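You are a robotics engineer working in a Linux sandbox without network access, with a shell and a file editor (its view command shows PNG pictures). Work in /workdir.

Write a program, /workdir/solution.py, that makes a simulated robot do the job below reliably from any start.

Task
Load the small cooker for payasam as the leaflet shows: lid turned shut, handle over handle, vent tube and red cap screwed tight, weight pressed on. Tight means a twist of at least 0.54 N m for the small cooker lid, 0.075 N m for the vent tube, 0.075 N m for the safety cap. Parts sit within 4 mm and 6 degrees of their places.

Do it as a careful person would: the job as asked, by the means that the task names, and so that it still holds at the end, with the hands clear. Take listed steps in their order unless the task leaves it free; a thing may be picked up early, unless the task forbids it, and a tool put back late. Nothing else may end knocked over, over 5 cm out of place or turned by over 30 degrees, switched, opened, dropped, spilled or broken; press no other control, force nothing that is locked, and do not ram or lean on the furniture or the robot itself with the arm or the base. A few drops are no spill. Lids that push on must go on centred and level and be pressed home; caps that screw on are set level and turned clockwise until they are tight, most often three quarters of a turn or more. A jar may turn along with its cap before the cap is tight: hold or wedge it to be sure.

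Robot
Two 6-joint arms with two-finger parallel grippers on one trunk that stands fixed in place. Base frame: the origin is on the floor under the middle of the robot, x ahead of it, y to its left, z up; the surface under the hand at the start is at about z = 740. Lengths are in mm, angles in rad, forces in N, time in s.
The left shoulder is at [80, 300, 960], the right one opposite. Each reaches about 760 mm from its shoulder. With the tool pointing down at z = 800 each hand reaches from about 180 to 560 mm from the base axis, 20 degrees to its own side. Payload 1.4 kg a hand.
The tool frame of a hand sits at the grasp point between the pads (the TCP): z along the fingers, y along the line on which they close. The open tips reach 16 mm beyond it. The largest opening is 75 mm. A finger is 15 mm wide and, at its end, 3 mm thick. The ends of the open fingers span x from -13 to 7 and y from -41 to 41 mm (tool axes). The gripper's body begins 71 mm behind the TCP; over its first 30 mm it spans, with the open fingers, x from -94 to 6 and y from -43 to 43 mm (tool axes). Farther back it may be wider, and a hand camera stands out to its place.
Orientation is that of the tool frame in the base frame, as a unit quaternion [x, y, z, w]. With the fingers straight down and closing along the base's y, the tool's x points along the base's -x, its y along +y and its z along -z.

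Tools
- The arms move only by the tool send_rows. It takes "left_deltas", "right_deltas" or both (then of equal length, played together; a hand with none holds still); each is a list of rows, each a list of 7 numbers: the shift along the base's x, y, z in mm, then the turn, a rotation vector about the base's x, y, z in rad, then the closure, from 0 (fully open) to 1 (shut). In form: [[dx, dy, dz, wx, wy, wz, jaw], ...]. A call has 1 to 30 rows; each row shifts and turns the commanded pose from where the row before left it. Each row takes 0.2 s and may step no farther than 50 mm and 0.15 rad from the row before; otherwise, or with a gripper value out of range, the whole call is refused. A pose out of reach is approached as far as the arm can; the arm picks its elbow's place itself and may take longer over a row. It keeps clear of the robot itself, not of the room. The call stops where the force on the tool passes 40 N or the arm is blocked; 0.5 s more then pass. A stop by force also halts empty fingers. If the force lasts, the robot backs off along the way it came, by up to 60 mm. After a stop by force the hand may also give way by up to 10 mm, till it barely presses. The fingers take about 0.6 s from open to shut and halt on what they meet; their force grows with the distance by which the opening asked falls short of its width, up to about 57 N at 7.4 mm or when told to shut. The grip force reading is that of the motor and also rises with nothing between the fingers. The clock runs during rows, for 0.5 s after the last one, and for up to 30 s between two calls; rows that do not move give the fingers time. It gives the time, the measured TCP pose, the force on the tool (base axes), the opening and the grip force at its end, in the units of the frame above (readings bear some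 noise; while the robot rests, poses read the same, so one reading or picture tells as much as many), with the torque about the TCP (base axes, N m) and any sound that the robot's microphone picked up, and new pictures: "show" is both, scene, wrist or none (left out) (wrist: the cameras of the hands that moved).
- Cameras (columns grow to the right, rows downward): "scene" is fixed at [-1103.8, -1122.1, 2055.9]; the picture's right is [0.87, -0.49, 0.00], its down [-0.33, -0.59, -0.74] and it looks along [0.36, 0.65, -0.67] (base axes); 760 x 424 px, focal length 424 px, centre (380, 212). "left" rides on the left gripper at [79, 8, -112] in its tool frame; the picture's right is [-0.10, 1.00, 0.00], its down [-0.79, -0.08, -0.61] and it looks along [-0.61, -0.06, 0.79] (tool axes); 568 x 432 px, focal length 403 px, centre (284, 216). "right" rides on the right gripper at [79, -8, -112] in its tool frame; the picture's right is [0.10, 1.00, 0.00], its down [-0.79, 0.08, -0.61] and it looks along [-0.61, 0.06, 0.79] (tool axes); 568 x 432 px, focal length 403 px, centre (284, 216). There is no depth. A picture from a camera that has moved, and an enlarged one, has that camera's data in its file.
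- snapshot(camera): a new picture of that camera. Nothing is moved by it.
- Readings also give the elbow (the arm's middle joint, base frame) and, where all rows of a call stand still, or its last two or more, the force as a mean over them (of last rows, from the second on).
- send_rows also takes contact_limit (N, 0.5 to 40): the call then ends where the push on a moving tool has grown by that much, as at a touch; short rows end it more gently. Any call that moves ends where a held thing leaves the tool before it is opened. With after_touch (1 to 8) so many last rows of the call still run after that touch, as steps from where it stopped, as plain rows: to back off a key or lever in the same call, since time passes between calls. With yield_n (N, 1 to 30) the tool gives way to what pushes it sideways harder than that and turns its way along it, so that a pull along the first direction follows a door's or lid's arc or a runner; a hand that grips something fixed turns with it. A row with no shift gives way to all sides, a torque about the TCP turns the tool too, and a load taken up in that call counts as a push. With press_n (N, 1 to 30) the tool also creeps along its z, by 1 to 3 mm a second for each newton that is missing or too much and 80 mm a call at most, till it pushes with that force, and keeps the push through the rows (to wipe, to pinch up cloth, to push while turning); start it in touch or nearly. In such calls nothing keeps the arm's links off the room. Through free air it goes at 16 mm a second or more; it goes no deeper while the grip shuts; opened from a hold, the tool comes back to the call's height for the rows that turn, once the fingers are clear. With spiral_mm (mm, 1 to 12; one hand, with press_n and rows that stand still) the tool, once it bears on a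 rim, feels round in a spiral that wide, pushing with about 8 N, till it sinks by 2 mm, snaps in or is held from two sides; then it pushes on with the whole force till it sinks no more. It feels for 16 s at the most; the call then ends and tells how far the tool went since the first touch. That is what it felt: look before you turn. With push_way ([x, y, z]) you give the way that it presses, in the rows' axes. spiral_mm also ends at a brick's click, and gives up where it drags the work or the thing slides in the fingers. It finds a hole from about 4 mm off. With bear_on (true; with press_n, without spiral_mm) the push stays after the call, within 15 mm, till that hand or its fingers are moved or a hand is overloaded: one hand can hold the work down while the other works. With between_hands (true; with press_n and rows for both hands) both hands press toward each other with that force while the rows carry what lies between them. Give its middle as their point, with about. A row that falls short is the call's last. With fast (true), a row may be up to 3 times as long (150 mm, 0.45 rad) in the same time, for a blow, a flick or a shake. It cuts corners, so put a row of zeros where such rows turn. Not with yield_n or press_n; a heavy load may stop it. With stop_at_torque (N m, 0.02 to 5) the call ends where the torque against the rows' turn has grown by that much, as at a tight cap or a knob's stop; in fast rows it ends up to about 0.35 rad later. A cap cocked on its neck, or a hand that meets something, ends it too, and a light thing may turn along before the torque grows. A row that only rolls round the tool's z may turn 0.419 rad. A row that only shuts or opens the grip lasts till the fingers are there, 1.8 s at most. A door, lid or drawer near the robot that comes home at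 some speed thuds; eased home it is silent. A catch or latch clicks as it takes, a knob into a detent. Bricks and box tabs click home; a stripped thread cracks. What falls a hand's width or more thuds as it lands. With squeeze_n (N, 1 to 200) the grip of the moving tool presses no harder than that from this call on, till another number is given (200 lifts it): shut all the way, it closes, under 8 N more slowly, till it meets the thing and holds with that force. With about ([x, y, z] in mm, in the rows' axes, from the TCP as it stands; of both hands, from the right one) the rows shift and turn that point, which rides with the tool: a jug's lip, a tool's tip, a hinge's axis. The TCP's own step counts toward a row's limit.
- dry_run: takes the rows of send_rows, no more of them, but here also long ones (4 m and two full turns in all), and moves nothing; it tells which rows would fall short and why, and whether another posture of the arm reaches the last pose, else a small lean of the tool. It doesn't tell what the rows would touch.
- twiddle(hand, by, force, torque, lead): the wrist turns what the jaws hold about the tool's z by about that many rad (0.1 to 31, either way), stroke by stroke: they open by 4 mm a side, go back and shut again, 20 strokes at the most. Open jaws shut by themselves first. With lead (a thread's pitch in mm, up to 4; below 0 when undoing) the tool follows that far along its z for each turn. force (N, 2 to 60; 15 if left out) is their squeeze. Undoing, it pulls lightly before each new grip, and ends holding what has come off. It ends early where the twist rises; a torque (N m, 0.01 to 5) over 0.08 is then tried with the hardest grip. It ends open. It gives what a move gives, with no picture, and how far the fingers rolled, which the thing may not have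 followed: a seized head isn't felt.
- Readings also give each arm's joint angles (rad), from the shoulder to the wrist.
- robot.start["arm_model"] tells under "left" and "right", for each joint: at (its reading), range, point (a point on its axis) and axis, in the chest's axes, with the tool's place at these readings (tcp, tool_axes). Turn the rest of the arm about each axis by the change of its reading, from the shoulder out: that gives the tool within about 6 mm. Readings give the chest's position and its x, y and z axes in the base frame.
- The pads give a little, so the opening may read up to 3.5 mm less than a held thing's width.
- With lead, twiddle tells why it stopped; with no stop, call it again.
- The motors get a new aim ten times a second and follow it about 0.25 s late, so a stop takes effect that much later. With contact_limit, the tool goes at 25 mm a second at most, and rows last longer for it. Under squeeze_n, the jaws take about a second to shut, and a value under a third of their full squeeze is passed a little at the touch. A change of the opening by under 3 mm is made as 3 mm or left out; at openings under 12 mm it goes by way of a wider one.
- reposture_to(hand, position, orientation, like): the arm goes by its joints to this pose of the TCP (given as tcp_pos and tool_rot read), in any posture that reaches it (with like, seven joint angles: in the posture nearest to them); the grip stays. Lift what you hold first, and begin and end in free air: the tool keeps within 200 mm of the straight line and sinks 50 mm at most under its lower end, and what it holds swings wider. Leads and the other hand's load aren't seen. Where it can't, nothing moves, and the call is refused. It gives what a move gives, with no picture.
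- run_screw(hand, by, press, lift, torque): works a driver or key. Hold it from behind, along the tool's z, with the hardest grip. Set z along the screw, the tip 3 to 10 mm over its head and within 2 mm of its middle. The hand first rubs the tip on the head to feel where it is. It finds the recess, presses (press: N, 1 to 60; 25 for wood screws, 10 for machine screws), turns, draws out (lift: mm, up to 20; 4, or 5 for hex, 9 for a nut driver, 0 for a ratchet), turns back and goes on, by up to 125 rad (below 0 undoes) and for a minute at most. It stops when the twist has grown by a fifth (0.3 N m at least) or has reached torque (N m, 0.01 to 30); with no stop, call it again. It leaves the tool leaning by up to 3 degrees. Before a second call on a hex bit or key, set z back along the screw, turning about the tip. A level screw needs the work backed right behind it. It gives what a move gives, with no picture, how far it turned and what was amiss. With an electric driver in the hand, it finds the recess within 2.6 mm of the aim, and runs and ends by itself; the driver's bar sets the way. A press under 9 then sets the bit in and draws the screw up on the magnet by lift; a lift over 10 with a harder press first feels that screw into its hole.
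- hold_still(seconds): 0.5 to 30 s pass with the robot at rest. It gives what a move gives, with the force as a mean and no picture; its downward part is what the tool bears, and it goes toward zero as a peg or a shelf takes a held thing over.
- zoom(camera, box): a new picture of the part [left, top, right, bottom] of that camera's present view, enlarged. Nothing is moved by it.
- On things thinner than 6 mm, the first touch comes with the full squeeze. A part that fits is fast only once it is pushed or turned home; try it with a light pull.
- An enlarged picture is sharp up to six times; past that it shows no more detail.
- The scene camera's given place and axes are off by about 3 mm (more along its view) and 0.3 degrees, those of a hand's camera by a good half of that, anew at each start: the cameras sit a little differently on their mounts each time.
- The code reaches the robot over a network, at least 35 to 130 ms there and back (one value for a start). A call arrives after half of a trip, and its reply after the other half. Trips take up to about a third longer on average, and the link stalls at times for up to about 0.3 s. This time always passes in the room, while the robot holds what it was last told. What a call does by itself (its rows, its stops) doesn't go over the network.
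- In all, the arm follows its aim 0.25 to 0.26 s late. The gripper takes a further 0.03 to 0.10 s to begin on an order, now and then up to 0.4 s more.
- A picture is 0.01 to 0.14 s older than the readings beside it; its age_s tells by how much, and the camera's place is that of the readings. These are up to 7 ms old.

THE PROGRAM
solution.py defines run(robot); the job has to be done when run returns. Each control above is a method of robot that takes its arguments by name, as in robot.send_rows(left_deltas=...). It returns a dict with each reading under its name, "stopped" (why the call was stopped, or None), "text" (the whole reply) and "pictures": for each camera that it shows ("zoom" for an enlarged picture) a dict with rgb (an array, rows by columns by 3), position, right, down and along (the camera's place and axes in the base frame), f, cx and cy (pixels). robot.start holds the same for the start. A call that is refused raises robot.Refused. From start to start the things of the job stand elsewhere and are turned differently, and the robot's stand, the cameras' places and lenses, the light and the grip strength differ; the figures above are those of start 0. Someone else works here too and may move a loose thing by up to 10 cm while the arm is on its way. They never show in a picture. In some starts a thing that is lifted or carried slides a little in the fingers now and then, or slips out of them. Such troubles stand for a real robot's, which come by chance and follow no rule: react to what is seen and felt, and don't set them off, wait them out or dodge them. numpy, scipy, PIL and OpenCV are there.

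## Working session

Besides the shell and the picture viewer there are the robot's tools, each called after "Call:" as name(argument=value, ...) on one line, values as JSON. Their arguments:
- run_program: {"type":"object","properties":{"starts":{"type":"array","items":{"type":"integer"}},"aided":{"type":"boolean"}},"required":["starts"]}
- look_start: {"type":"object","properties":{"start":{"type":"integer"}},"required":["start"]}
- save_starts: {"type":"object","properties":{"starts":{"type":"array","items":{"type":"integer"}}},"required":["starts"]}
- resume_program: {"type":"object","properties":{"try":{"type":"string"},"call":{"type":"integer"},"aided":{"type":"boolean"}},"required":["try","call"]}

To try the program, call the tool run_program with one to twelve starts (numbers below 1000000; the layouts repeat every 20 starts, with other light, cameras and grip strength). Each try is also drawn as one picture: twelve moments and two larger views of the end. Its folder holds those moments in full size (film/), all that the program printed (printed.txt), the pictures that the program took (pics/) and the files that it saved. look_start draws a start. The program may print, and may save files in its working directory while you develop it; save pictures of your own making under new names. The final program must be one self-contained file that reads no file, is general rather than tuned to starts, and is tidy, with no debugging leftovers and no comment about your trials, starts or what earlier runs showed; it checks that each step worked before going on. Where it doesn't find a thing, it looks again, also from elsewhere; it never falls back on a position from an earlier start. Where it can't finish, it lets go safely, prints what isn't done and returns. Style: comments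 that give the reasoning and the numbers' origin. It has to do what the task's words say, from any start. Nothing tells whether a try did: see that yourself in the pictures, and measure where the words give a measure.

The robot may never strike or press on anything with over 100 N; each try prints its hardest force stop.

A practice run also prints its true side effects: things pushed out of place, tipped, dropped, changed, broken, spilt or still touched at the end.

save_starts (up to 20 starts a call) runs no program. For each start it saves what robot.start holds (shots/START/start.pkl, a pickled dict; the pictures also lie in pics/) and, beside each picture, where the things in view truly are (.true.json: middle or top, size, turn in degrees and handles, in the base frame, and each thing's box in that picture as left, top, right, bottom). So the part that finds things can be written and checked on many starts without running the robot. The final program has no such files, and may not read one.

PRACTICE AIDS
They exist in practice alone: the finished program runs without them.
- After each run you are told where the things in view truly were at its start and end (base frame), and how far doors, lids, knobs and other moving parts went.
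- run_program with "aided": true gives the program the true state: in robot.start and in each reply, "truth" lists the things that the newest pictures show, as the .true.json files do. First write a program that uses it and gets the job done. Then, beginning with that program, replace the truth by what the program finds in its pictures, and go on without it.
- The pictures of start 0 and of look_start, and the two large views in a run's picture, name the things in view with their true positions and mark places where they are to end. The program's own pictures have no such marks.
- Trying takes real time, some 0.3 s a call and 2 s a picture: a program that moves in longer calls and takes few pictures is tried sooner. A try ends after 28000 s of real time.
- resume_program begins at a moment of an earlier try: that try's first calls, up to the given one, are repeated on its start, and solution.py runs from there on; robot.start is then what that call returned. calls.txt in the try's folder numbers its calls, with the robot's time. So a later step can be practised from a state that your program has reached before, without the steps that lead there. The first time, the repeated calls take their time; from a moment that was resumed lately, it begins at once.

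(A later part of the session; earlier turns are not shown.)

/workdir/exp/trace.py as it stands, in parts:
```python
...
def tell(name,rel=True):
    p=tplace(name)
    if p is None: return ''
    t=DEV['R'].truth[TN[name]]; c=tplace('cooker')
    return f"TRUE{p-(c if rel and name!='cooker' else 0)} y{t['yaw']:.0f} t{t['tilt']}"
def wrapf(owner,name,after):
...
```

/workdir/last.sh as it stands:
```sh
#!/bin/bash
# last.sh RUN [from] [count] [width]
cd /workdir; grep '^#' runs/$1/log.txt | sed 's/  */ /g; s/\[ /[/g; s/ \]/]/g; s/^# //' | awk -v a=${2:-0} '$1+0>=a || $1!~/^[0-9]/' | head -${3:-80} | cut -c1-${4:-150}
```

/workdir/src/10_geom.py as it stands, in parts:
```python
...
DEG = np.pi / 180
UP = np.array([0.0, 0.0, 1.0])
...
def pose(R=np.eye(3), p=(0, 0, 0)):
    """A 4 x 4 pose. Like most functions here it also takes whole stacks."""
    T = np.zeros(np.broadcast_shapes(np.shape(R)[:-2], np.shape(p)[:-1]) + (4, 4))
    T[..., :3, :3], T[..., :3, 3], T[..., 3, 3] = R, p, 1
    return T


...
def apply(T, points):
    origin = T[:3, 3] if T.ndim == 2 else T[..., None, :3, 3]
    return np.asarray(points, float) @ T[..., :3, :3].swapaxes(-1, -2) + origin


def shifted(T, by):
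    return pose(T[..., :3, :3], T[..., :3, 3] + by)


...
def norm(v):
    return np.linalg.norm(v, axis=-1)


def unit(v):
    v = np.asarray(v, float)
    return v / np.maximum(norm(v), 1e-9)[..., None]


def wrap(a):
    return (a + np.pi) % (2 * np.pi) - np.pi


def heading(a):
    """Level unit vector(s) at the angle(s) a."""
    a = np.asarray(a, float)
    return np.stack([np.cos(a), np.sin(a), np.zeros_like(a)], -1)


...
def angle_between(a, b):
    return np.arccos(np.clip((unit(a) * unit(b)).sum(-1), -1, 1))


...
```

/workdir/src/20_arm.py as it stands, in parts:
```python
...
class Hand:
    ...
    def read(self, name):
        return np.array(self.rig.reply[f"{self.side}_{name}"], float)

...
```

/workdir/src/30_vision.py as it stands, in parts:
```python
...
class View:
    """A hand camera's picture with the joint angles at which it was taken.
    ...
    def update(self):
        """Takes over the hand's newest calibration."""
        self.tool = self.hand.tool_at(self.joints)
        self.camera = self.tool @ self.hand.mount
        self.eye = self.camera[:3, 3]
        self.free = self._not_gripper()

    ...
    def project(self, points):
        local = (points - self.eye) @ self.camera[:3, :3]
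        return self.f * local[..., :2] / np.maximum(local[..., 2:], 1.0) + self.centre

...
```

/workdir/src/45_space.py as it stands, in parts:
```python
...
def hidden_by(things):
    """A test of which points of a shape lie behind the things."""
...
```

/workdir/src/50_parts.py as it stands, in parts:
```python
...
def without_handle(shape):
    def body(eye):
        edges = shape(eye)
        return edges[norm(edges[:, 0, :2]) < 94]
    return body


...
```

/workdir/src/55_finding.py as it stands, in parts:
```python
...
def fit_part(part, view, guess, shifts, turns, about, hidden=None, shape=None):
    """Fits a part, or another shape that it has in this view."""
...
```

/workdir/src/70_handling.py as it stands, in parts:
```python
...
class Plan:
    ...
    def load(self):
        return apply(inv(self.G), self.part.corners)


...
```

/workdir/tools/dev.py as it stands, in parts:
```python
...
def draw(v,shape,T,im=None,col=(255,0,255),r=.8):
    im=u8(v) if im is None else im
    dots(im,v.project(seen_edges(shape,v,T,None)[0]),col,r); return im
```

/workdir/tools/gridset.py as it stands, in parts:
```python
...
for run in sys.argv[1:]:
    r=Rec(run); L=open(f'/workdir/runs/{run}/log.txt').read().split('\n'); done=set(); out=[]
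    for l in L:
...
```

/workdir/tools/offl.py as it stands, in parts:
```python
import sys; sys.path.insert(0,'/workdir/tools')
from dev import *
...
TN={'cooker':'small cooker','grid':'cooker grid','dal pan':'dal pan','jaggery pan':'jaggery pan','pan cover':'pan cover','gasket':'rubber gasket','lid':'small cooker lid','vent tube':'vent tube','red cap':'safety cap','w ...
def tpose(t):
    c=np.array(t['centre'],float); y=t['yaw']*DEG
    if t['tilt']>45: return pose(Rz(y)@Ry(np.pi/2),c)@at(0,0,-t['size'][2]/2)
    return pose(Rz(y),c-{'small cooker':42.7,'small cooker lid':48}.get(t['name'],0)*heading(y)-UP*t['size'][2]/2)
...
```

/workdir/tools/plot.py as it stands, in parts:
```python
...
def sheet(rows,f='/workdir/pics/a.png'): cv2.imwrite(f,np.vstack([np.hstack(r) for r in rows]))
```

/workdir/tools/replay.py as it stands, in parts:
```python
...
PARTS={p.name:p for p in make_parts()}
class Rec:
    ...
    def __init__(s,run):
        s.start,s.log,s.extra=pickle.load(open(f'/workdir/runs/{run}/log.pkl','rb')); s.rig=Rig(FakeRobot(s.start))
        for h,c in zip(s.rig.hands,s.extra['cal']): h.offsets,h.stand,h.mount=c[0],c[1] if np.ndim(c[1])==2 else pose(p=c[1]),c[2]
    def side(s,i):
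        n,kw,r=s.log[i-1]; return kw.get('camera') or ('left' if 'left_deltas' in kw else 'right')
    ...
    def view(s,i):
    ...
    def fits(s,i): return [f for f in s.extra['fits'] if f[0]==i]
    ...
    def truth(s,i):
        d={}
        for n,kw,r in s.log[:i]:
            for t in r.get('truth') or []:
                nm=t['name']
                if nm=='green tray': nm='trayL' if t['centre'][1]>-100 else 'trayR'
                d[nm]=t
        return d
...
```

Call:
run_program(starts=[123,126,128,130,136,137,138,139], aided=true)

```text
start 123: the program ran to its end; ended at 1639 s after 766 calls; force stops 0; side effects: none; picture: runs/052_start123/film.png
truly, at the start (base frame, mm): small cooker middle [445.0, -80.0, 801.0], turned -180.0 degrees; cooker grid middle [535.0, 119.0, 753.0], turned 87.0 degrees; dal pan middle [358.0, -262.0, 762.0], turned 90.0 degrees; jaggery pan middle [508.0, -261.0, 762.0], turned 90.0 degrees; pan cover middle [376.0, 129.0, 757.0], turned 87.0 degrees; rubber gasket middle [435.0, -501.0, 749.0], turned 90.0 degrees; small cooker lid middle [467.0, 321.0, 769.0], turned -93.0 degrees; vent tube middle [561.0, -349.0, 754.0], turned 112.0 degrees; safety cap middle [485.0, -382.0, 751.0], turned 134.0 degrees; whistle weight middle [389.0, -383.0, 756.0], turned -176.0 degrees; green tray middle [434.0, -401.0, 746.0], turned -90.0 degrees; green tray middle [464.0, 264.0, 746.0], turned -93.0 degrees
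truly, at the end (base frame, mm): small cooker middle [313.0, -33.0, 801.0], turned 129.0 degrees; small cooker lid middle [310.0, -30.0, 877.0], turned 129.0 degrees; vent tube middle [340.0, -67.0, 909.0], turned 76.0 degrees; safety cap middle [373.0, -107.0, 901.0], turned -90.0 degrees; whistle weight middle [340.0, -67.0, 929.0], turned 6.0 degrees; green tray middle [435.0, -401.0, 746.0], turned -90.0 degrees; green tray middle [464.0, 264.0, 746.0], turned -93.0 degrees
Trouble: the pan cover slipped out of the fingers.
Trouble: the lid is not where it was.
Trouble: the vent tube slipped out of the fingers.
Trouble: the vent tube slipped out of the fingers.
Trouble: the weight slipped out of the fingers.
Trouble: the weight slipped out of the fingers.

start 126: the program ran to its end; ended at 1562 s after 727 calls; force stops 0; side effects: none; picture: runs/052_start126/film.png
truly, at the start (base frame, mm): small cooker middle [420.0, -178.0, 801.0], turned 178.0 degrees; cooker grid middle [522.0, 6.0, 753.0], turned 91.0 degrees; dal pan middle [360.0, -365.0, 762.0], turned 90.0 degrees; jaggery pan middle [510.0, -365.0, 762.0], turned 90.0 degrees; pan cover middle [362.0, 3.0, 757.0], turned 91.0 degrees; rubber gasket middle [435.0, -605.0, 749.0], turned 90.0 degrees; small cooker lid middle [437.0, 201.0, 769.0], turned -89.0 degrees; vent tube middle [567.0, -447.0, 754.0], turned 124.0 degrees; safety cap middle [383.0, -451.0, 751.0], turned -130.0 degrees; whistle weight middle [271.0, -458.0, 752.0], turned 80.0 degrees; green tray middle [435.0, -505.0, 746.0], turned -90.0 degrees; green tray middle [439.0, 144.0, 746.0], turned -89.0 degrees
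truly, at the end (base frame, mm): small cooker middle [312.0, -126.0, 801.0], turned 124.0 degrees; small cooker lid middle [310.0, -121.0, 877.0], turned 123.0 degrees; vent tube middle [336.0, -161.0, 909.0], turned -77.0 degrees; safety cap middle [364.0, -205.0, 901.0], turned -3.0 degrees; whistle weight middle [336.0, -161.0, 929.0], turned -151.0 degrees; green tray middle [420.0, -500.0, 746.0], turned -89.0 degrees; green tray middle [439.0, 144.0, 746.0], turned -89.0 degrees
Trouble: the lid is not where it was.

start 128: the program ran to its end; ended at 1396 s after 662 calls; force stops 0; side effects: none; picture: runs/052_start128/film.png
truly, at the start (base frame, mm): small cooker middle [505.0, -131.0, 801.0], turned 179.0 degrees; cooker grid middle [592.0, 79.0, 753.0], turned 95.0 degrees; dal pan middle [441.0, -322.0, 762.0], turned -97.0 degrees; jaggery pan middle [577.0, -302.0, 762.0], turned 2.0 degrees; pan cover middle [433.0, 66.0, 757.0], turned 95.0 degrees; rubber gasket middle [485.0, -555.0, 749.0], turned 90.0 degrees; small cooker lid middle [497.0, 269.0, 769.0], turned -85.0 degrees; vent tube middle [654.0, -491.0, 750.0], turned -23.0 degrees; safety cap middle [372.0, -535.0, 751.0], turned 83.0 degrees; whistle weight middle [310.0, -331.0, 752.0], turned -99.0 degrees; green tray middle [502.0, 212.0, 746.0], turned -85.0 degrees; green tray middle [485.0, -455.0, 746.0], turned -90.0 degrees
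truly, at the end (base frame, mm): small cooker middle [377.0, -45.0, 801.0], turned 100.0 degrees; small cooker lid middle [376.0, -40.0, 877.0], turned 100.0 degrees; vent tube middle [385.0, -87.0, 909.0], turned -89.0 degrees; whistle weight middle [385.0, -87.0, 929.0], turned -124.0 degrees; green tray middle [485.0, -455.0, 746.0], turned -90.0 degrees; green tray middle [502.0, 212.0, 746.0], turned -85.0 degrees
Trouble: the grid slipped out of the fingers.

start 130: the program ran to its end; ended at 1734 s after 788 calls; force stops 0; side effects: none; picture: runs/052_start130/film.png
truly, at the start (base frame, mm): small cooker middle [403.0, -184.0, 801.0], turned 179.0 degrees; cooker grid middle [533.0, 13.0, 753.0], turned 89.0 degrees; dal pan middle [360.0, -365.0, 762.0], turned 90.0 degrees; jaggery pan middle [510.0, -365.0, 762.0], turned 90.0 degrees; pan cover middle [373.0, 17.0, 757.0], turned 89.0 degrees; rubber gasket middle [435.0, -605.0, 749.0], turned 90.0 degrees; small cooker lid middle [458.0, 212.0, 769.0], turned -91.0 degrees; vent tube middle [607.0, -310.0, 750.0], turned -49.0 degrees; safety cap middle [322.0, -577.0, 751.0], turned -7.0 degrees; whistle weight middle [361.0, -454.0, 756.0], turned 5.0 degrees; green tray middle [456.0, 155.0, 746.0], turned -91.0 degrees; green tray middle [435.0, -505.0, 746.0], turned -90.0 degrees
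truly, at the end (base frame, mm): small cooker middle [334.0, -97.0, 801.0], turned 109.0 degrees; small cooker lid middle [332.0, -93.0, 877.0], turned 110.0 degrees; vent tube middle [348.0, -138.0, 909.0], turned -4.0 degrees; whistle weight middle [348.0, -138.0, 929.0], turned -10.0 degrees; green tray middle [435.0, -505.0, 746.0], turned -90.0 degrees; green tray middle [457.0, 155.0, 746.0], turned -91.0 degrees

start 136: the program ran to its end; ended at 1428 s after 694 calls; force stops 0; side effects: none; picture: runs/052_start136/film.png
truly, at the start (base frame, mm): small cooker middle [395.0, -132.0, 801.0], turned -178.0 degrees; cooker grid middle [514.0, 56.0, 753.0], turned 85.0 degrees; dal pan middle [320.0, -323.0, 762.0], turned 91.0 degrees; jaggery pan middle [470.0, -319.0, 762.0], turned 91.0 degrees; pan cover middle [305.0, 55.0, 757.0], turned 90.0 degrees; rubber gasket middle [438.0, -525.0, 749.0], turned 9.0 degrees; small cooker lid middle [390.0, 275.0, 769.0], turned 0.0 degrees; vent tube middle [471.0, -399.0, 754.0], turned 103.0 degrees; whistle weight middle [281.0, -557.0, 756.0], turned -52.0 degrees; green tray middle [385.0, 195.0, 746.0], turned -90.0 degrees; green tray middle [398.0, -461.0, 746.0], turned -89.0 degrees; cooker leaflet middle [704.0, -133.0, 873.0], turned -86.0 degrees
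truly, at the end (base frame, mm): small cooker middle [313.0, -83.0, 801.0], turned 133.0 degrees; small cooker lid middle [311.0, -79.0, 877.0], turned 132.0 degrees; vent tube middle [343.0, -115.0, 909.0], turned 11.0 degrees; safety cap middle [377.0, -154.0, 901.0], turned -140.0 degrees; whistle weight middle [343.0, -115.0, 929.0], turned 91.0 degrees; green tray middle [398.0, -461.0, 746.0], turned -89.0 degrees; green tray middle [385.0, 195.0, 746.0], turned -90.0 degrees
Trouble: the dal pan is not where it was.
Trouble: the right hand was stopped on its way (stopped in row 4 (right hand): the held thing left the tool; the commanded pose is now the measured one).

start 137: the program ran to its end; ended at 1755 s after 820 calls; force stops 0; side effects: none; picture: runs/052_start137/film.png
truly, at the start (base frame, mm): small cooker middle [415.0, -120.0, 801.0], turned 175.0 degrees; cooker grid middle [495.0, 77.0, 753.0], turned 88.0 degrees; dal pan middle [369.0, -310.0, 762.0], turned 83.0 degrees; jaggery pan middle [497.0, -316.0, 762.0], turned 90.0 degrees; pan cover middle [335.0, 83.0, 757.0], turned 88.0 degrees; rubber gasket middle [424.0, -557.0, 749.0], turned 90.0 degrees; small cooker lid middle [422.0, 277.0, 769.0], turned -92.0 degrees; vent tube middle [547.0, -496.0, 754.0], turned 17.0 degrees; safety cap middle [471.0, -428.0, 751.0], turned 115.0 degrees; whistle weight middle [307.0, -461.0, 756.0], turned 43.0 degrees; green tray middle [420.0, 220.0, 746.0], turned -92.0 degrees; green tray middle [423.0, -457.0, 746.0], turned -90.0 degrees
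truly, at the end (base frame, mm): small cooker middle [333.0, -41.0, 801.0], turned 110.0 degrees; small cooker lid middle [332.0, -36.0, 877.0], turned 110.0 degrees; vent tube middle [348.0, -81.0, 909.0], turned -86.0 degrees; safety cap middle [366.0, -130.0, 901.0], turned -128.0 degrees; whistle weight middle [348.0, -81.0, 929.0], turned -45.0 degrees; green tray middle [423.0, -457.0, 746.0], turned -90.0 degrees; green tray middle [420.0, 220.0, 746.0], turned -92.0 degrees
Trouble: the right hand was stopped on its way (stopped in row 8 (right hand): the held thing left the tool; the commanded pose is now the measured one).
Trouble: the fingers met something beside the weight.
Trouble: the fingers met something beside the weight.

start 138: the program ran to its end; ended at 1300 s after 621 calls; force stops 0; side effects: none; picture: runs/052_start138/film.png
truly, at the start (base frame, mm): small cooker middle [425.0, -171.0, 801.0], turned -174.0 degrees; cooker grid middle [497.0, 18.0, 753.0], turned 93.0 degrees; dal pan middle [360.0, -365.0, 762.0], turned 90.0 degrees; jaggery pan middle [510.0, -365.0, 762.0], turned 90.0 degrees; pan cover middle [327.0, 28.0, 757.0], turned 90.0 degrees; rubber gasket middle [435.0, -605.0, 749.0], turned 90.0 degrees; small cooker lid middle [392.0, 254.0, 769.0], turned 157.0 degrees; vent tube middle [624.0, -463.0, 750.0], turned 146.0 degrees; safety cap middle [355.0, -465.0, 751.0], turned -134.0 degrees; whistle weight middle [303.0, -471.0, 756.0], turned -105.0 degrees; green tray middle [406.0, 168.0, 746.0], turned -90.0 degrees; green tray middle [435.0, -505.0, 746.0], turned -90.0 degrees
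truly, at the end (base frame, mm): small cooker middle [313.0, -94.0, 801.0], turned 125.0 degrees; rubber gasket middle [337.0, -130.0, 861.0], turned -155.0 degrees; small cooker lid middle [310.0, -89.0, 877.0], turned 124.0 degrees; vent tube middle [337.0, -129.0, 909.0], turned -1.0 degrees; whistle weight middle [337.0, -129.0, 929.0], turned -24.0 degrees; green tray middle [435.0, -505.0, 746.0], turned -90.0 degrees; green tray middle [406.0, 168.0, 746.0], turned -90.0 degrees

start 139: the program ran to its end; ended at 1840 s after 882 calls; force stops 0; side effects: none; picture: runs/052_start139/film.png
truly, at the start (base frame, mm): small cooker middle [448.0, -32.0, 801.0], turned -180.0 degrees; cooker grid middle [503.0, 153.0, 753.0], turned 88.0 degrees; dal pan middle [357.0, -211.0, 762.0], turned 90.0 degrees; jaggery pan middle [507.0, -211.0, 762.0], turned 90.0 degrees; pan cover middle [343.0, 160.0, 757.0], turned 88.0 degrees; rubber gasket middle [431.0, -451.0, 749.0], turned 90.0 degrees; small cooker lid middle [431.0, 353.0, 769.0], turned -92.0 degrees; safety cap middle [447.0, -339.0, 751.0], turned 133.0 degrees; whistle weight middle [316.0, -354.0, 756.0], turned 169.0 degrees; green tray middle [431.0, -351.0, 746.0], turned -90.0 degrees; green tray middle [429.0, 296.0, 746.0], turned -92.0 degrees; yellow tray middle [440.0, -765.0, 757.0], turned -90.0 degrees
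truly, at the end (base frame, mm): small cooker middle [315.0, -24.0, 801.0], turned 136.0 degrees; small cooker lid middle [312.0, -21.0, 877.0], turned 136.0 degrees; vent tube middle [346.0, -54.0, 909.0], turned -48.0 degrees; whistle weight middle [346.0, -54.0, 929.0], turned 31.0 degrees; green tray middle [431.0, -351.0, 746.0], turned -90.0 degrees; green tray middle [429.0, 296.0, 746.0], turned -92.0 degrees; yellow tray middle [440.0, -765.0, 757.0], turned -90.0 degrees
Trouble: the cooker is not where it was.
Trouble: the cooker is not where it was.
Trouble: the cooker is not where it was.
```

```bash
cd /workdir; cat > tools/audit.py <<'E'
# last true place of each part against the cooker at that moment (aided runs)
import sys; sys.path.insert(0,'/workdir/tools')
from offl import *
for run in sys.argv[1:]:
    st,log,ex=pickle.load(open(f'/workdir/runs/{run}/log.pkl','rb')); cur={}; last={}; tray={}
    for i,(n,kw,r) in enumerate([(0,0,st)]+log):
        ts={t['name']:t for t in r.get('truth') or []}; cur.update(ts)
        for t in r.get('truth') or []:
            if t['name']=='green tray': tray.setdefault(t['centre'][1]>-100,[]).append((i,np.array(t['centre'])))
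        ref='small cooker' if 'small cooker' in ts else 'small cooker lid' if 'small cooker lid' in ts and ts['small cooker lid']['centre'][2]>870 else None
        if ref:
            C=tpose(ts[ref])
            for k,nm in TN.items():
                if nm in ts and k!='cooker':
                    t=ts[nm]; p=tpose(t)[:3,3]-C[:3,3]
                    if k=='red cap': p=p+52*heading(ts[ref]['yaw']*DEG)
                    last[k]=f"{k.split()[0][:4]}{norm(p[:2]):.1f}/{t['centre'][2]:.0f}"+(f"t{t['tilt']}" if t['tilt'] else '')+(f"y{wrap((t['yaw']-ts[ref]['yaw'])*DEG)/DEG:.0f}" if k=='lid' else '')
    moved=[f"tray{norm(v[-1][1]-v[0][1]):.0f}@{next(i for i,c in v if norm(c-v[0][1])>4)}" for v in tray.values() if norm(v[-1][1]-v[0][1])>4]
    tw=[l.split()[6] for l in open(f'/workdir/runs/{run}/log.txt') if ' twist ' in l and ' 40 M' in l]
    print(run[4:].replace('start',''),*[last.get(k,k+'?') for k in list(TN)[1:]],*moved)
E
python3 tools/audit.py $(ls runs | grep -E "^052"); ./last.sh 052_start130 0 2000 120 | grep -E "twist|on_post" | tail -14
```

```text
123 grid0.2/753 dal1.2/774 jagg2.0/805 pan2.6/829 gask1.8/861 lid1.2/877y0 vent0.8/909 red0.6/901 weig0.8/929
126 grid2.3/753 dal3.0/774 jagg3.0/805 pan3.2/829 gask0.6/861 lid0.3/877y-1 vent0.4/909 red1.1/901 weig0.4/929 tray16@681
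128 grid2.6/753 dal0.4/774 jagg1.1/805 pan1.0/829 gask0.4/861 lid0.2/877y0 vent0.6/909 red0.6/901 weig0.6/929
130 grid1.7/753 dal1.6/774 jagg1.4/805 pan1.0/829 gask0.6/861 lid0.9/877y1 vent0.6/909 red1.3/901 weig0.6/929
136 grid2.6/753 dal2.6/774 jagg4.0/805 pan2.6/829 gask0.3/861 lid1.1/877y-1 vent1.2/909 red1.8/901 weig1.2/929
137 grid1.3/753 dal1.3/774 jagg2.8/807t4 pan1.2/831t4 gask1.2/861 lid0.8/877y0 vent0.4/909 red0.6/901 weig0.4/929
138 grid2.5/753 dal1.8/774 jagg1.8/805 pan1.8/829 gask1.1/861 lid0.7/877y-1 vent0.5/909 red1.4/901 weig0.5/929
139 grid0.7/753 dal2.8/774 jagg1.4/807t5 pan1.4/832t5 gask1.4/861 lid1.1/877y0 vent0.4/909 red0.9/901 weig0.4/929
699 twist red cap 200 M 0.04 TRUE[29.12 -42.6 161.] y127 t0
701 fit on_post red cap r s0.54 n67 d[-0.41 0.06 -1.78] tilt1.1 err[4.88 -1.68 -0.28]
701 fit on_post shape r s0.12 n18 d[-0.68 0.49 0.7] tilt0.0 
701 on_post red cap 0.0 TRUE[29.12 -42.6 161.] y127 t0 TRUE[339.88 -146.4 740.] y124 t0
707 twist red cap 40 M 0.33 TRUE[18.1 -48.63 161.] y97 t0
713 fit on_post red cap r s0.61 n83 d[-0.93 1.15 0.2] tilt1.4 err[1.65 -1.23 1.7]
713 fit on_post shape r s0.17 n26 d[1.41 -3.76 0.9] tilt0.0 
713 on_post red cap 4.0 TRUE[18.1 -48.63 161.] y97 t0 TRUE[347.9 -137.37 740.] y109 t0
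717 fit on_post weight r s0.22 n42 d[0.54 1.2 -0.41] tilt6.1 err[-12.07 318.87 172.99]
717 fit on_post vent tube r s0.60 n159 d[-0.74 0.12 1.29] tilt0.0 err[0.97 0.47 1.29]
717 on_post weight None TRUE[13.1 -316.63 17.] y60 t90 TRUE[347.9 -137.37 740.] y109 t0
786 fit on_post weight r s0.54 n107 d[0.41 -1.57 -3.03] tilt0.8 err[3.99 -1.32 -1.54]
786 fit on_post vent tube r s0.13 n33 d[6.29 4.37 -1.16] tilt0.0 err[10.09 4.67 -1.16]
786 on_post weight 0.0 TRUE[0.1 -0.63 189.] y-10 t0 TRUE[347.9 -137.37 740.] y109 t0
```

View /workdir/runs/052_start138/film.png

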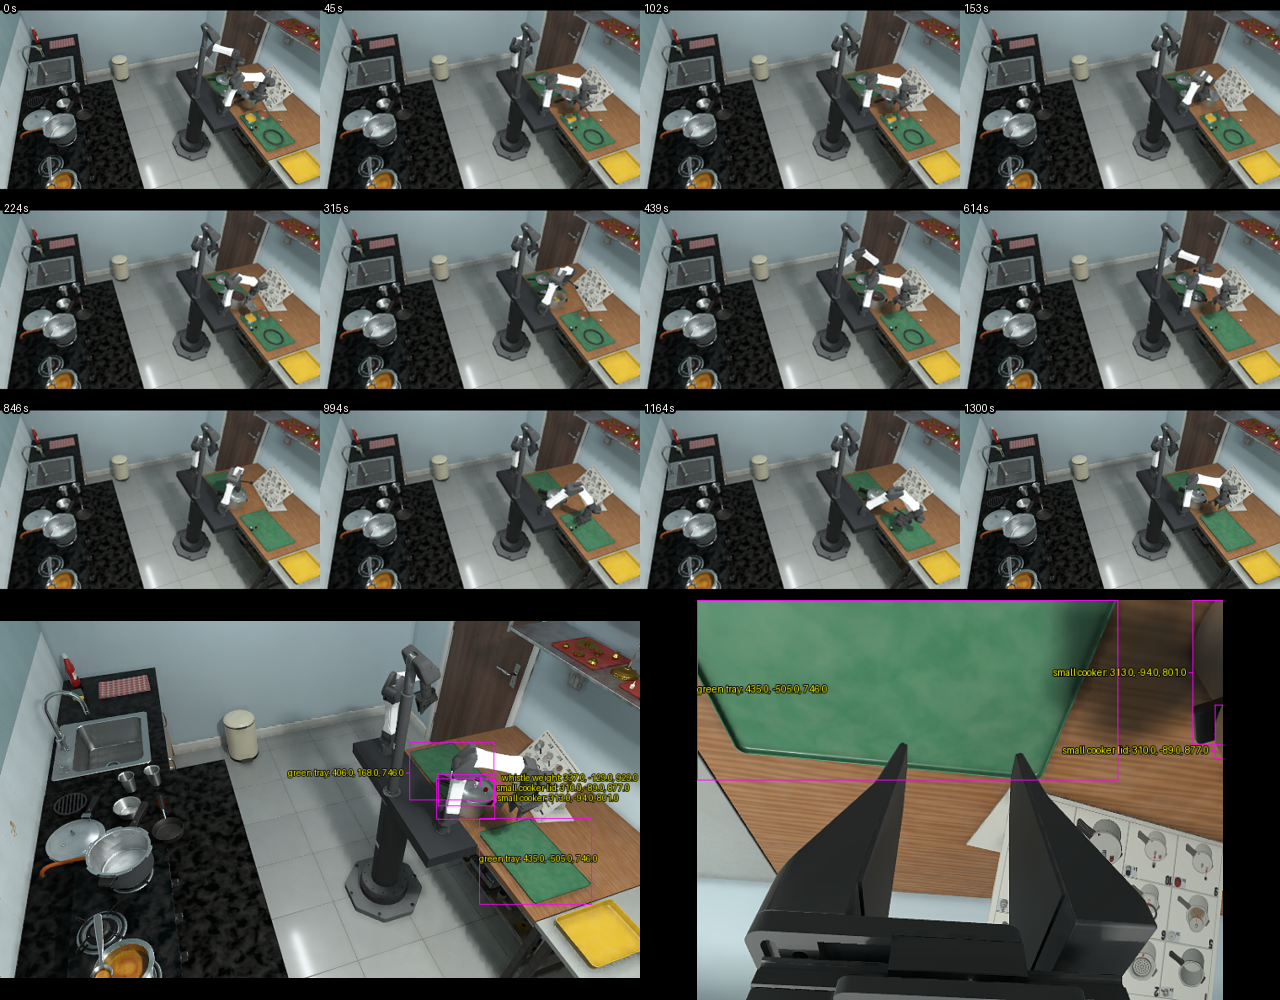

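```bash
cd /workdir; for r in 136 137 139; do echo == $r; ./last.sh 052_start$r 0 2000 150 | grep -E "^[0-9]+ (inspect (grid|dal|jag|pan).* True|nudged|LAND (dal|jag|pan)|TROUBLE|plan cooker)" | sed 's/ y-*[0-9]* / /; s/TRUE/T/; s/inspect //; s/ True//' | head -16 | cut -c1-140; done
```

```text
== 136
54 plan cooker right 3.00 pick[299. -137. 843.] z[-0. -0. -1.] place[232. -15. 843.] z[0. 0. -1.] w30.0
103 grid [1.92 -1. 3.9] T[2.29 -0.55 4.] t0
112 TROUBLE the dal pan is not where it was
149 dal pan [1.01 -0.37 17.28] T[1.29 -1.55 16.] t0
149 LAND dal pan tilt8/7 w2.9 f-0.1 est[0.2 1.5 22.2] true[0.1 1.2 22.2] final[2. 0.4 16.] t0 seen[0.8 0.7 17.3]
184 jaggery pan [2.04 -1.63 50.24] T[2.29 -2.55 47.] t0
184 LAND jaggery pan tilt3/3 w2.6 f-0.3 est[2. -1. 48.6] true[2. -2.8 49.] final[2. -2.8 47.] t0 seen[1.9 -1.8 50.2]
204 TROUBLE the right hand was stopped on its way (stopped in row 4 (right hand): the held thing left the tool; the commanded pose is now th
239 pan cover [1.4 -1.29 77.41] T[1.29 -1.55 76.] t0
239 LAND pan cover tilt1/0 w18.2 f0.2 est[-0.8 1.4 77.2] true[-0.2 2. 78.] final[0. 2. 76.] t0 seen[-0.2 1.9 77.4]
== 137
56 plan cooker right 3.00 pick[323. -111. 843.] z[0. -0. -1.] place[230. 9. 843.] z[0. 0. -1.] w30.0
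108 grid [-2.33 0.29 3.54] T[-2.1 -0.3 4.] t0
121 nudged grid [2.33 -0.29] lag4.0 T[-1.1 -0.3 4.] t0
125 grid [-1.72 0.24 4.62] T[-1.1 -0.3 4.] t0
158 dal pan [-2.46 -0.01 17.63] T[-2.1 -0.3 16.] t0
158 LAND dal pan tilt9/8 w2.7 f0.7 est[-1.2 -0.2 23.] true[1.6 -0.3 23.2] final[2.1 -0.5 16.] t0 seen[2.3 -0.9 17.6]
168 nudged dal pan [1.6 0.13] lag1.5 T[-1.1 -0.3 16.] t0
171 dal pan [-1.71 -0.19 17.4] T[-1.1 -0.3 16.] t0
205 jaggery pan [-3.86 -1.52 49.86] T[-4.1 -1.3 49.] t4
205 LAND jaggery pan tilt3/0 w2.3 f2.6 est[0.5 0.1 49.] true[4.1 2.6 52.] final[4. 1.5 49.] t4 seen[3.8 1.7 49.9]
218 nudged jaggery pan [3.01 1.41] lag1.5 T[-4.1 -1.3 49.] t4
224 jaggery pan [-4.09 -1.48 49.55] T[-4.1 -1.3 49.] t4
234 nudged jaggery pan [3.23 1.37] lag5.0 T[-3.1 -1.3 49.] t4
237 jaggery pan [-2.59 -0.95 50.08] T[-3.1 -1.3 49.] t4
258 TROUBLE the right hand was stopped on its way (stopped in row 8 (right hand): the held thing left the tool; the commanded pose is now th
295 pan cover [-3.47 -1.2 77.8] T[-2.1 -1.3 79.] t4
== 139
55 plan cooker left 3.00 pick[331. -35. 843.] z[0. -0. -1.] place[210. 53. 843.] z[0. 0. -1.] w30.0
108 grid [-0.9 2.07 5.52] T[0.82 1.87 4.] t0
120 nudged grid [0.9 -2.07] lag4.0 T[0.82 1.87 4.] t0
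124 grid [-0.89 1.92 4.85] T[0.82 1.87 4.] t0
158 dal pan [-3.86 0.46 18.07] T[-3.18 0.87 16.] t0
158 LAND dal pan tilt7/6 w2.7 f-0.2 est[-0.1 0.1 21.] true[2.1 1.1 21.2] final[3. 1.3 16.] t0 seen[3.3 2. 18.1]
171 nudged dal pan [3.42 0.5] lag1.5 T[2.82 1.87 16.] t0
176 dal pan [1.65 2.15 17.97] T[2.82 1.87 16.] t0
187 nudged dal pan [-2.09 -1.19] lag0.0 T[1.82 1.87 16.] t0
190 dal pan [1.03 1.8 17.62] T[1.82 1.87 16.] t0
223 jaggery pan [0.21 -1.04 49.74] T[0.82 -1.13 49.] t5
223 LAND jaggery pan tilt3/3 w2.2 f2.0 est[0.2 0.4 49.5] true[-2.4 -1.9 51.] final[-0.5 -1.3 49.] t5 seen[-0.7 -0.8 49.7]
235 nudged jaggery pan [0.31 1.94] lag1.5 T[0.82 -1.13 49.] t5
238 jaggery pan [0.57 -0.42 49.77] T[0.82 -1.13 49.] t5
272 pan cover [-0.12 -0.71 78.13] T[0.82 -0.13 79.] t5
272 LAND pan cover tilt5/2 w18.3 f2.9 est[-0.9 1.9 80.8] true[-1.6 2.1 80.1] final[-0.8 -0.1 79.] t5 seen[-0.1 0.7 78.1]
```

```bash
cd /workdir; cat > /tmp/a.py <<'E'
import re,glob,numpy as np
np.set_printoptions(suppress=True,precision=1,linewidth=200)
D={}
for f in sorted(glob.glob('runs/05*/log.txt')):
    for l in open(f):
        m=re.search(r'LAND (.*) tilt(\d+)/(\d+) .*est\[(.*?)\] true\[(.*?)\] final\[(.*?)\] t(\d+) seen\[(.*?)\]',l)
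        if m:
            v=[np.array(m.group(k).split(),float) for k in (4,5,6,8)]; D.setdefault(m.group(1),[]).append([*(v[1]-v[0]),*(v[2]-v[1])[:2],*(v[2]-v[0])[:2],*(v[3]-v[2]),int(m.group(7)),int(m.group(2))-int(m.group(3))])
print('true-est(3) final-true(2) final-est(2) seen-final(3) tilt dtilt')
for k,v in D.items():
    v=np.array(v); print(k,len(v),v.mean(0),'sd',v.std(0))
print(np.array(D['jaggery pan']))
E
python3 /tmp/a.py; grep -c nudged runs/05[012]*/log.txt | cut -d: -f2 | tr '\n' ' '
```

```text
true-est(3) final-true(2) final-est(2) seen-final(3) tilt dtilt
grid 21 [ 0.1 -0.9  0.4  0.7  0.3  0.8 -0.5 -0.  -0.2  0.7  0.   0. ] sd [1.7 1.3 0.8 1.2 1.1 1.4 1.7 0.5 0.7 0.6 0.  0.4]
dal pan 21 [ 0.6 -0.7 -0.   1.9 -0.   2.6 -0.7  0.2 -0.4  0.7  0.   0.7] sd [1.4 1.7 0.9 1.1 0.8 1.1 1.7 1.  1.  1.4 0.  0.8]
jaggery pan 21 [ 0.7  0.4  1.1  0.2 -0.   0.9  0.3  0.1 -0.   1.2  0.8  0.6] sd [1.7 1.8 1.2 0.7 0.6 1.4 1.4 0.4 0.7 0.9 1.7 0.8]
pan cover 21 [ 0.2  0.4  0.8  0.1 -0.1  0.3  0.3  0.3 -0.1  0.4  0.8  0.6] sd [0.8 0.9 1.2 0.4 0.5 0.7 1.  0.4 0.6 1.  1.7 1.7]
gasket 21 [ 0.5 -0.2  0.8 -0.1  0.1  0.4 -0.1  0.1 -0.1 -0.   0.4  1.8] sd [1.  1.4 3.4 1.3 0.6 1.6 1.3 0.5 0.6 0.9 0.9 2.4]
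[[ 1.5 -0.6  1.4 -0.7 -0.3  0.8 -0.9  0.3 -0.4  1.7  0.   0. ]
 [ 1.1 -0.4  0.4  0.   0.7  1.1  0.3  0.7 -1.   1.6  0.   0. ]
 [-2.3 -0.3  0.6  0.6  0.  -1.7 -0.3  0.7  0.4  0.   0.   1. ]
 [ 0.4  1.8  0.6  0.7 -1.   1.1  0.8 -0.4 -0.1  1.1  0.   0. ]
 [ 0.1  0.1  1.  -0.6  0.2 -0.5  0.3  0.4  0.4  2.6  0.   0. ]
 [ 2.6  5.4  5.3 -0.7 -0.8  1.9  4.6 -0.2 -1.5 -0.5  5.   1. ]
 [ 1.6  0.4  2.2 -0.9  0.   0.7  0.4 -0.3 -0.5  0.4  0.   1. ]
 [-0.7  0.2  0.1 -0.1  0.2 -0.8  0.4  0.   1.3  0.6  0.   0. ]
 [-0.5 -1.4 -0.4  0.9  1.   0.4 -0.4 -0.5 -0.2  1.3  0.   0. ]
 [-1.4  2.7  1.   0.5 -0.7 -0.9  2.   0.5 -0.8  1.1  3.   1. ]
 [ 0.5 -0.8  0.9  0.4  0.   0.9 -0.8  0.1 -0.6  2.2  0.   0. ]
 [ 0.5  1.6  0.8  0.2 -0.4  0.7  1.2  0.3 -0.4  0.6  0.   1. ]
 [ 1.8  2.1  0.   0.5  0.   2.3  2.1 -0.7 -0.4  1.7  0.   0. ]
 [ 2.5 -0.7 -0.3 -0.2 -0.3  2.3 -1.   0.4  0.6  1.   0.   2. ]
 [ 1.7  0.7  0.7  0.6  0.   2.3  0.7  0.7 -0.2  2.   0.   1. ]
 [-1.4 -0.1  0.6  1.   0.  -0.4 -0.1  0.2  0.3  0.9  0.   0. ]
 [ 3.6  0.1  1.5 -0.4 -0.2  3.2 -0.1  1.   1.4  2.1  0.   0. ]
 [ 0.  -1.8  0.4  0.   0.   0.  -1.8 -0.1  1.   3.2  0.   0. ]
 [ 3.6  2.5  3.  -0.1 -1.1  3.5  1.4 -0.2  0.2  0.9  4.   3. ]
 [ 1.3 -1.4  1.3  0.4  1.1  1.7 -0.3 -0.1 -0.6  0.7  0.   1. ]
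 [-2.6 -2.3  1.5  1.9  0.6 -0.7 -1.7 -0.2  0.5  0.7  5.   0. ]]
3 1 1 2 0 5 2 1 3 0 0 0 5 3 1 1 0 0 0 0 0 2 2 6 0 6 1 12 
```

```bash
cd /workdir; grep -n "'fits'" exp/trace.py | cut -c1-260; cat > /tmp/a.py <<'E'
import sys,re; sys.path.insert(0,'/workdir/tools')
from replay import *
ims=[]; D={}
for f in sorted(glob.glob('runs/05[02]*/log.txt')):
    run=f.split('/')[1]; R=Rec(run); L=open(f).read().split('\n')
    shots=R.shots()
    for l in L:
        m=re.search(r'# (\d+) LAND (.*) tilt(\d+)/(\d+) .*est\[(.*?)\] true\[(.*?)\]',l)
        if not m: continue
        n=int(m.group(1)); name=m.group(2)
        # the look just before the release: a shot followed by an opening
        i=max(c for c in shots if c<n and R.log[c][0]=='send_rows' and R.log[c-1][1].get(R.side(c)+'_deltas')[0][6]==1 and R.log[c][1].get(R.side(c)+'_deltas',[[1]*7])[0][6]<1)
        v=R.view(i); tr=R.truth(i)
        D.setdefault(name,[]).append((run,i,v.pixels,v.f,v.centre,v.joints,v.opening,v.tool,v.hand.mount,v.hand.side,{k:tr[k] for k in ('small cooker',TN[name])},v.free.astype(np.uint8)))
        if run in('052_start137','052_start139'): 
            im=u8(v); draw(v,PARTS['cooker'].shape,tpose(tr['small cooker']),im); ims.append(im)
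pickle.dump(D,open('/tmp/land.pkl','wb')); print({k:len(v) for k,v in D.items()})
sheet(ims,5,'a',0.5)
E
python3 /tmp/a.py
```

```text
34:    DEV['fits'].append((len(DEV['R'].log),n,r.T,guess,views[0].camera,r.support))
70:        R=DEV['R']=Logged(robot); DEV['fits']=[]; DEV['cp']={}
74:        J=DEV['J']; R.save(dict(fits=DEV['fits'],cp=DEV['cp'],cal=[[h.offsets,h.stand,h.mount] for h in J.rig.hands]))
{'grid': 16, 'dal pan': 16, 'jaggery pan': 16, 'pan cover': 16, 'gasket': 16}
```

View /workdir/pics/a.png

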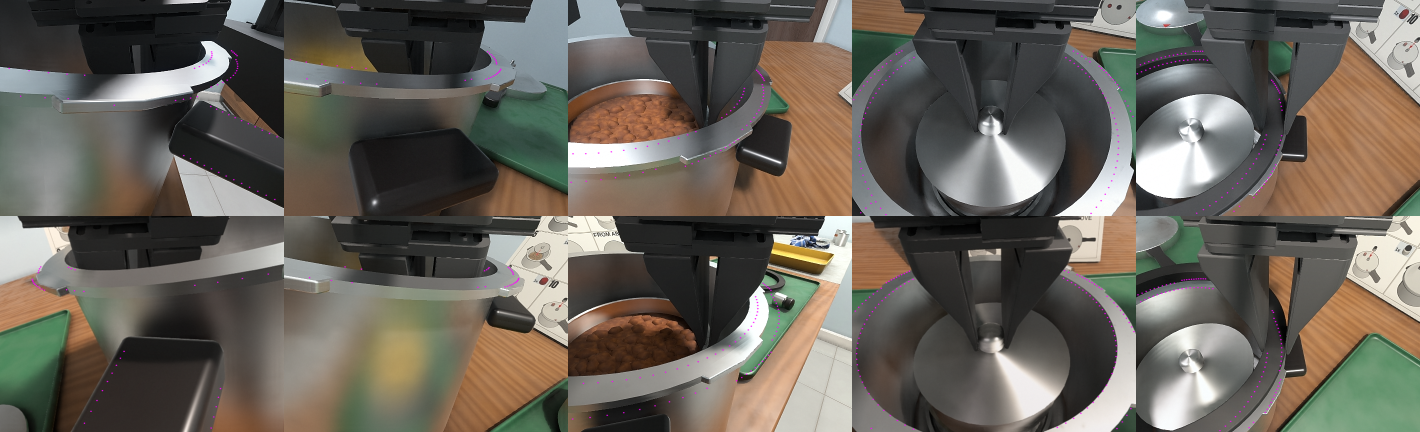

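```bash
cd /workdir; cat > /tmp/b.py <<'E'
import sys; sys.path.insert(0,'/workdir/tools')
from replay import *
D=pickle.load(open('/tmp/land.pkl','rb'))
def mkview(px,f,c,tool,mount,free):
    v=View.__new__(View); v.pixels,v.f,v.centre,v.tool=px,f,c,tool; v.camera=tool@mount; v.eye=v.camera[:3,3]; v.free=free.astype(np.float32); return v
rng=np.random.default_rng(1)
for name in ('jaggery pan','pan cover'):
  E=[]
  for run,i,px,f,c,q,op,tool,mount,side,tr,free in D[name]:
    v=mkview(px,f,c,tool,mount,free); C=PARTS['cooker']; P=PARTS[name]
    TC=tpose(tr['small cooker']); t=tr[TN[name]]; TP=pose(p=np.array(t['centre'])-UP*t['size'][2]/2)
    C.T=shifted(TC,[2.5,0,0]); P.T=shifted(TP,[2.5,0,0])
    fc=fit_part(C,v,C.T,(3,3,3),(0,0,0),C.middle,hidden_by([P]),without_handle(C.shape))
    C.T=fc.T; P.T=shifted(TP,fc.place-TC[:3,3]+[*rng.normal(0,1,2),0])
    fp=fit_part(P,v,P.T,(2,2,2),(3,3,0),P.middle,hidden_by([C]))
    mid=apply(fp.T,UP*t['size'][2]/2)
    B=np.array([unit(tool[:3,0]*[1,1,0]),unit(np.cross(UP,tool[:3,0])),UP])
    e=B@((mid-fc.place)-(np.array(t['centre'])-TC[:3,3])); E.append(e)
    if name=='jaggery pan': print(run[4:],f's{fc.support:.2f} n{fc.count}',(B@(fc.place-TC[:3,3])).round(1),f'| s{fp.support:.2f} n{fp.count} tilt{angle_between(fp.T[:3,2],UP)/DEG:.1f}/{t["tilt"]}',e.round(1))
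  print(name,np.mean(E,0),np.std(E,0))
E
python3 /tmp/b.py
```

```text
start62 s0.39 n30 [-1.3  5.1 -0.5] | s0.58 n38 tilt0.9/2 [-0.2  0.   0.7]
start65 s0.33 n25 [ 0.6  1.2 -2.1] | s0.53 n33 tilt1.6/2 [0.6 0.7 0.5]
start69 s0.49 n30 [-4.4 -2.7 -1.7] | s0.52 n31 tilt0.6/1 [-0.5 -0.8  0.8]
start71 s0.55 n41 [-2.5 -5.5  0.2] | s0.81 n68 tilt2.4/3 [-0.2  0.3 -0. ]
start72 s0.53 n37 [-4.4 -1.3 -1.9] | s0.62 n44 tilt1.9/3 [ 0.1 -0.2  0.5]
start81 s0.43 n33 [-5.   2.5 -1.8] | s0.93 n66 tilt3.1/3 [-0.  -0.9  0.9]
start84 s0.52 n38 [-3.1 -3.7  0.5] | s0.88 n63 tilt1.6/1 [ 0.8 -1.4 -0.4]
start87 s0.45 n35 [ 0.2  3.  -1.7] | s0.55 n39 tilt2.2/3 [-2.1  0.8  0.6]
start123 s0.38 n29 [0.3 2.2 0.1] | s0.65 n43 tilt1.8/2 [-0.   0.4  0.3]
start126 s0.35 n26 [-4.7  4.6 -0.6] | s0.77 n50 tilt1.1/1 [ 0.5 -0.6  0.6]
start128 s0.42 n33 [-1.3  3.5 -1. ] | s0.81 n56 tilt2.5/3 [-0.3  0.5  0.8]
start130 s0.43 n29 [-3.   4.3 -1.3] | s0.55 n36 tilt1.7/2 [-1.3  1.3 -0.1]
start136 s0.48 n33 [0.7 2.  0.1] | s0.60 n41 tilt2.1/3 [ 0.3 -0.3  0.9]
start137 s0.47 n37 [-7.2  6.1 -0.9] | s0.95 n60 tilt0.6/0 [ 0.7 -1.   1.4]
start138 s0.45 n30 [-2.6  2.4 -0.1] | s0.91 n59 tilt2.8/3 [-0.8  0.6  0.4]
start139 s0.48 n30 [-4.7 -4.1 -1.8] | s0.69 n42 tilt1.8/3 [-1.6 -0.6 -0.2]
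jaggery pan [-0.25 -0.09  0.48] [0.82 0.74 0.44]
pan cover [-0.45 -0.06 -0.67] [0.5  0.47 0.35]
```

```bash
cd /workdir; grep -n "^FOUND" src/*.py; cat > /tmp/a.py <<'E'
import sys,re; sys.path.insert(0,'/workdir/tools')
from replay import *
D={}
for f in sorted(glob.glob('runs/05[012]*/log.txt')+glob.glob('runs/046*/log.txt')):
    run=f.split('/')[1]
    try: R=Rec(run)
    except Exception: continue
    for l in open(f):
        m=re.search(r'# (\d+) inspect (.*) True',l)
        if not m or m.group(2) not in('jaggery pan','dal pan','pan cover'): continue
        i=int(m.group(1)); name=m.group(2); v=R.view(i); tr=R.truth(i)
        c=[x for x in R.fits(i) if 'cooker' in x[1] or 'body' in x[1]]
        D.setdefault(name,[]).append((run,i,v.pixels,v.f,v.centre,v.tool,v.hand.mount,{k:tr[k] for k in ('small cooker',TN[name],'dal pan') if k in tr},v.free.astype(np.uint8)))
pickle.dump(D,open('/tmp/insp.pkl','wb')); print({k:len(v) for k,v in D.items()})
E
python3 /tmp/a.py; cat > /tmp/c.py <<'E'
import sys; sys.path.insert(0,'/workdir/tools')
from replay import *
D=pickle.load(open('/tmp/insp.pkl','rb'))
def mkview(px,f,c,tool,mount,free):
    v=View.__new__(View); v.pixels,v.f,v.centre,v.tool=px,f,c,tool; v.camera=tool@mount; v.eye=v.camera[:3,3]; v.free=free.astype(np.float32); return v
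name='jaggery pan'; ims=[]
for run,i,px,f,c,tool,mount,tr,free in D[name]:
    v=mkview(px,f,c,tool,mount,free); C=PARTS['cooker']; P=PARTS[name]
    TC=tpose(tr['small cooker']); t=tr[TN[name]]
    C.T=shifted(TC,[2,0,0]); fc=fit_part(C,v,C.T,(4,4,3),(0,0,0),C.middle,None,without_handle(C.shape)); C.T=fc.T
    g=pose(p=fc.place+UP*47); o=[]
    for sh,tu in (((4,4,2),(2,2,0)),((4,4,1),(5,5,0))):
        fp=fit_part(P,v,g,sh,tu,apply(g,UP*36),hidden_by([C])); o.append(f's{fp.support:.2f} t{angle_between(fp.T[:3,2],UP)/DEG:.1f} z{apply(fp.T,UP*36)[2]-g[2,3]-36:.1f}')
    print(run[4:].replace('start',''),i,f'a{angle_between(v.eye-fc.place-UP*83,UP)/DEG:.0f} T{t["tilt"]}',*o)
    if t['tilt']>2 or len(ims)<2:
        uv=v.project(fc.place+UP*83).astype(int); ims.append(cv2.resize(px[max(0,uv[1]-90):uv[1]+90,max(0,uv[0]-90):uv[0]+90],(360,360),interpolation=cv2.INTER_CUBIC))
sheet(ims[:12],4,'a',0.9)
E
python3 /tmp/c.py | paste - - | cut -c1-130
```

```text
src/55_finding.py:9:FOUND = 0.4
{'dal pan': 58, 'jaggery pan': 42, 'pan cover': 38}
50 311 a9 T4 s0.66 t1.4 z2.2 s0.62 t4.2 z1.0	50 453 a3 T4 s0.40 t0.2 z1.8 s0.35 t1.5 z0.5
50 463 a30 T4 s0.74 t2.1 z1.9 s0.69 t2.2 z1.1	50 477 a30 T3 s0.73 t3.1 z2.0 s0.74 t2.9 z1.1
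50 491 a30 T3 s0.75 t2.1 z1.8 s0.73 t2.1 z1.2	50 506 a30 T3 s0.76 t1.9 z2.0 s0.71 t2.4 z1.1
53 353 a9 T0 s0.95 t0.7 z1.8 s0.91 t2.2 z0.9	53 369 a9 T0 s0.93 t0.3 z1.9 s0.87 t1.9 z0.9
54 211 a36 T0 s0.91 t0.7 z0.3 s0.90 t0.6 z0.3	56 192 a9 T4 s0.57 t1.0 z2.8 s0.49 t4.4 z1.2
56 207 a8 T4 s0.58 t1.1 z2.8 s0.50 t3.5 z1.3	64 269 a4 T0 s0.88 t0.1 z1.7 s0.87 t1.6 z1.0
67 306 a5 T3 s0.52 t0.4 z1.8 s0.43 t2.2 z0.6	68 303 a9 T0 s0.58 t0.3 z1.8 s0.61 t3.6 z0.2
62 225 a9 T0 s0.77 t0.4 z1.5 s0.73 t1.9 z0.4	65 202 a9 T0 s0.73 t0.2 z0.9 s0.68 t1.6 z0.1
69 298 a21 T0 s0.46 t1.0 z-2.7 s0.39 t3.5 z0.4	71 221 a8 T0 s0.80 t0.7 z1.3 s0.77 t2.9 z0.2
72 278 a8 T0 s0.49 t2.6 z0.2 s0.40 t3.1 z0.2	81 259 a5 T5 s0.73 t1.1 z2.2 s0.67 t3.0 z1.4
81 273 a5 T5 s0.73 t1.0 z3.0 s0.61 t8.1 z0.3	81 288 a5 T5 s0.75 t1.1 z3.0 s0.64 t8.4 z0.4
84 327 a4 T0 s0.84 t0.2 z1.4 s0.75 t1.5 z0.7	87 228 a5 T0 s0.58 t0.1 z0.6 s0.63 t2.7 z-0.0
100 212 a9 T0 s0.81 t0.6 z1.3 s0.79 t2.2 z0.4	110 244 a9 T3 s0.65 t1.4 z2.8 s0.62 t4.6 z1.4
113 248 a9 T0 s0.52 t0.6 z2.3 s0.53 t3.5 z-0.1	114 178 a36 T0 s0.90 t0.9 z0.4 s0.89 t1.0 z0.0
115 254 a9 T0 s0.83 t0.8 z1.6 s0.83 t2.4 z0.7	123 168 a10 T0 s0.70 t1.0 z0.6 s0.68 t2.2 z-0.1
126 262 a9 T0 s0.55 t0.5 z0.5 s0.58 t2.9 z-0.3	126 276 a9 T0 s0.58 t1.1 z-0.0 s0.63 t2.7 z-0.5
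128 225 a9 T0 s0.60 t0.7 z0.8 s0.58 t2.7 z0.0	130 292 a9 T0 s0.48 t0.5 z2.4 s0.40 t3.0 z0.5
130 307 a9 T0 s0.33 t0.8 z-0.0 s0.44 t3.7 z0.2	136 184 a9 T0 s0.45 t0.6 z3.3 s0.44 t4.5 z0.1
137 205 a5 T4 s0.70 t1.0 z3.1 s0.61 t3.4 z1.9	137 224 a5 T4 s0.69 t0.9 z3.0 s0.63 t7.3 z-0.4
137 237 a5 T4 s0.71 t0.9 z3.2 s0.62 t7.3 z-0.4	138 183 a5 T0 s0.71 t0.3 z0.9 s0.68 t1.4 z-0.1
139 223 a9 T5 s0.70 t1.7 z3.1 s0.68 t4.8 z1.2	139 238 a9 T5 s0.65 t1.8 z2.9 s0.68 t4.7 z1.2
```

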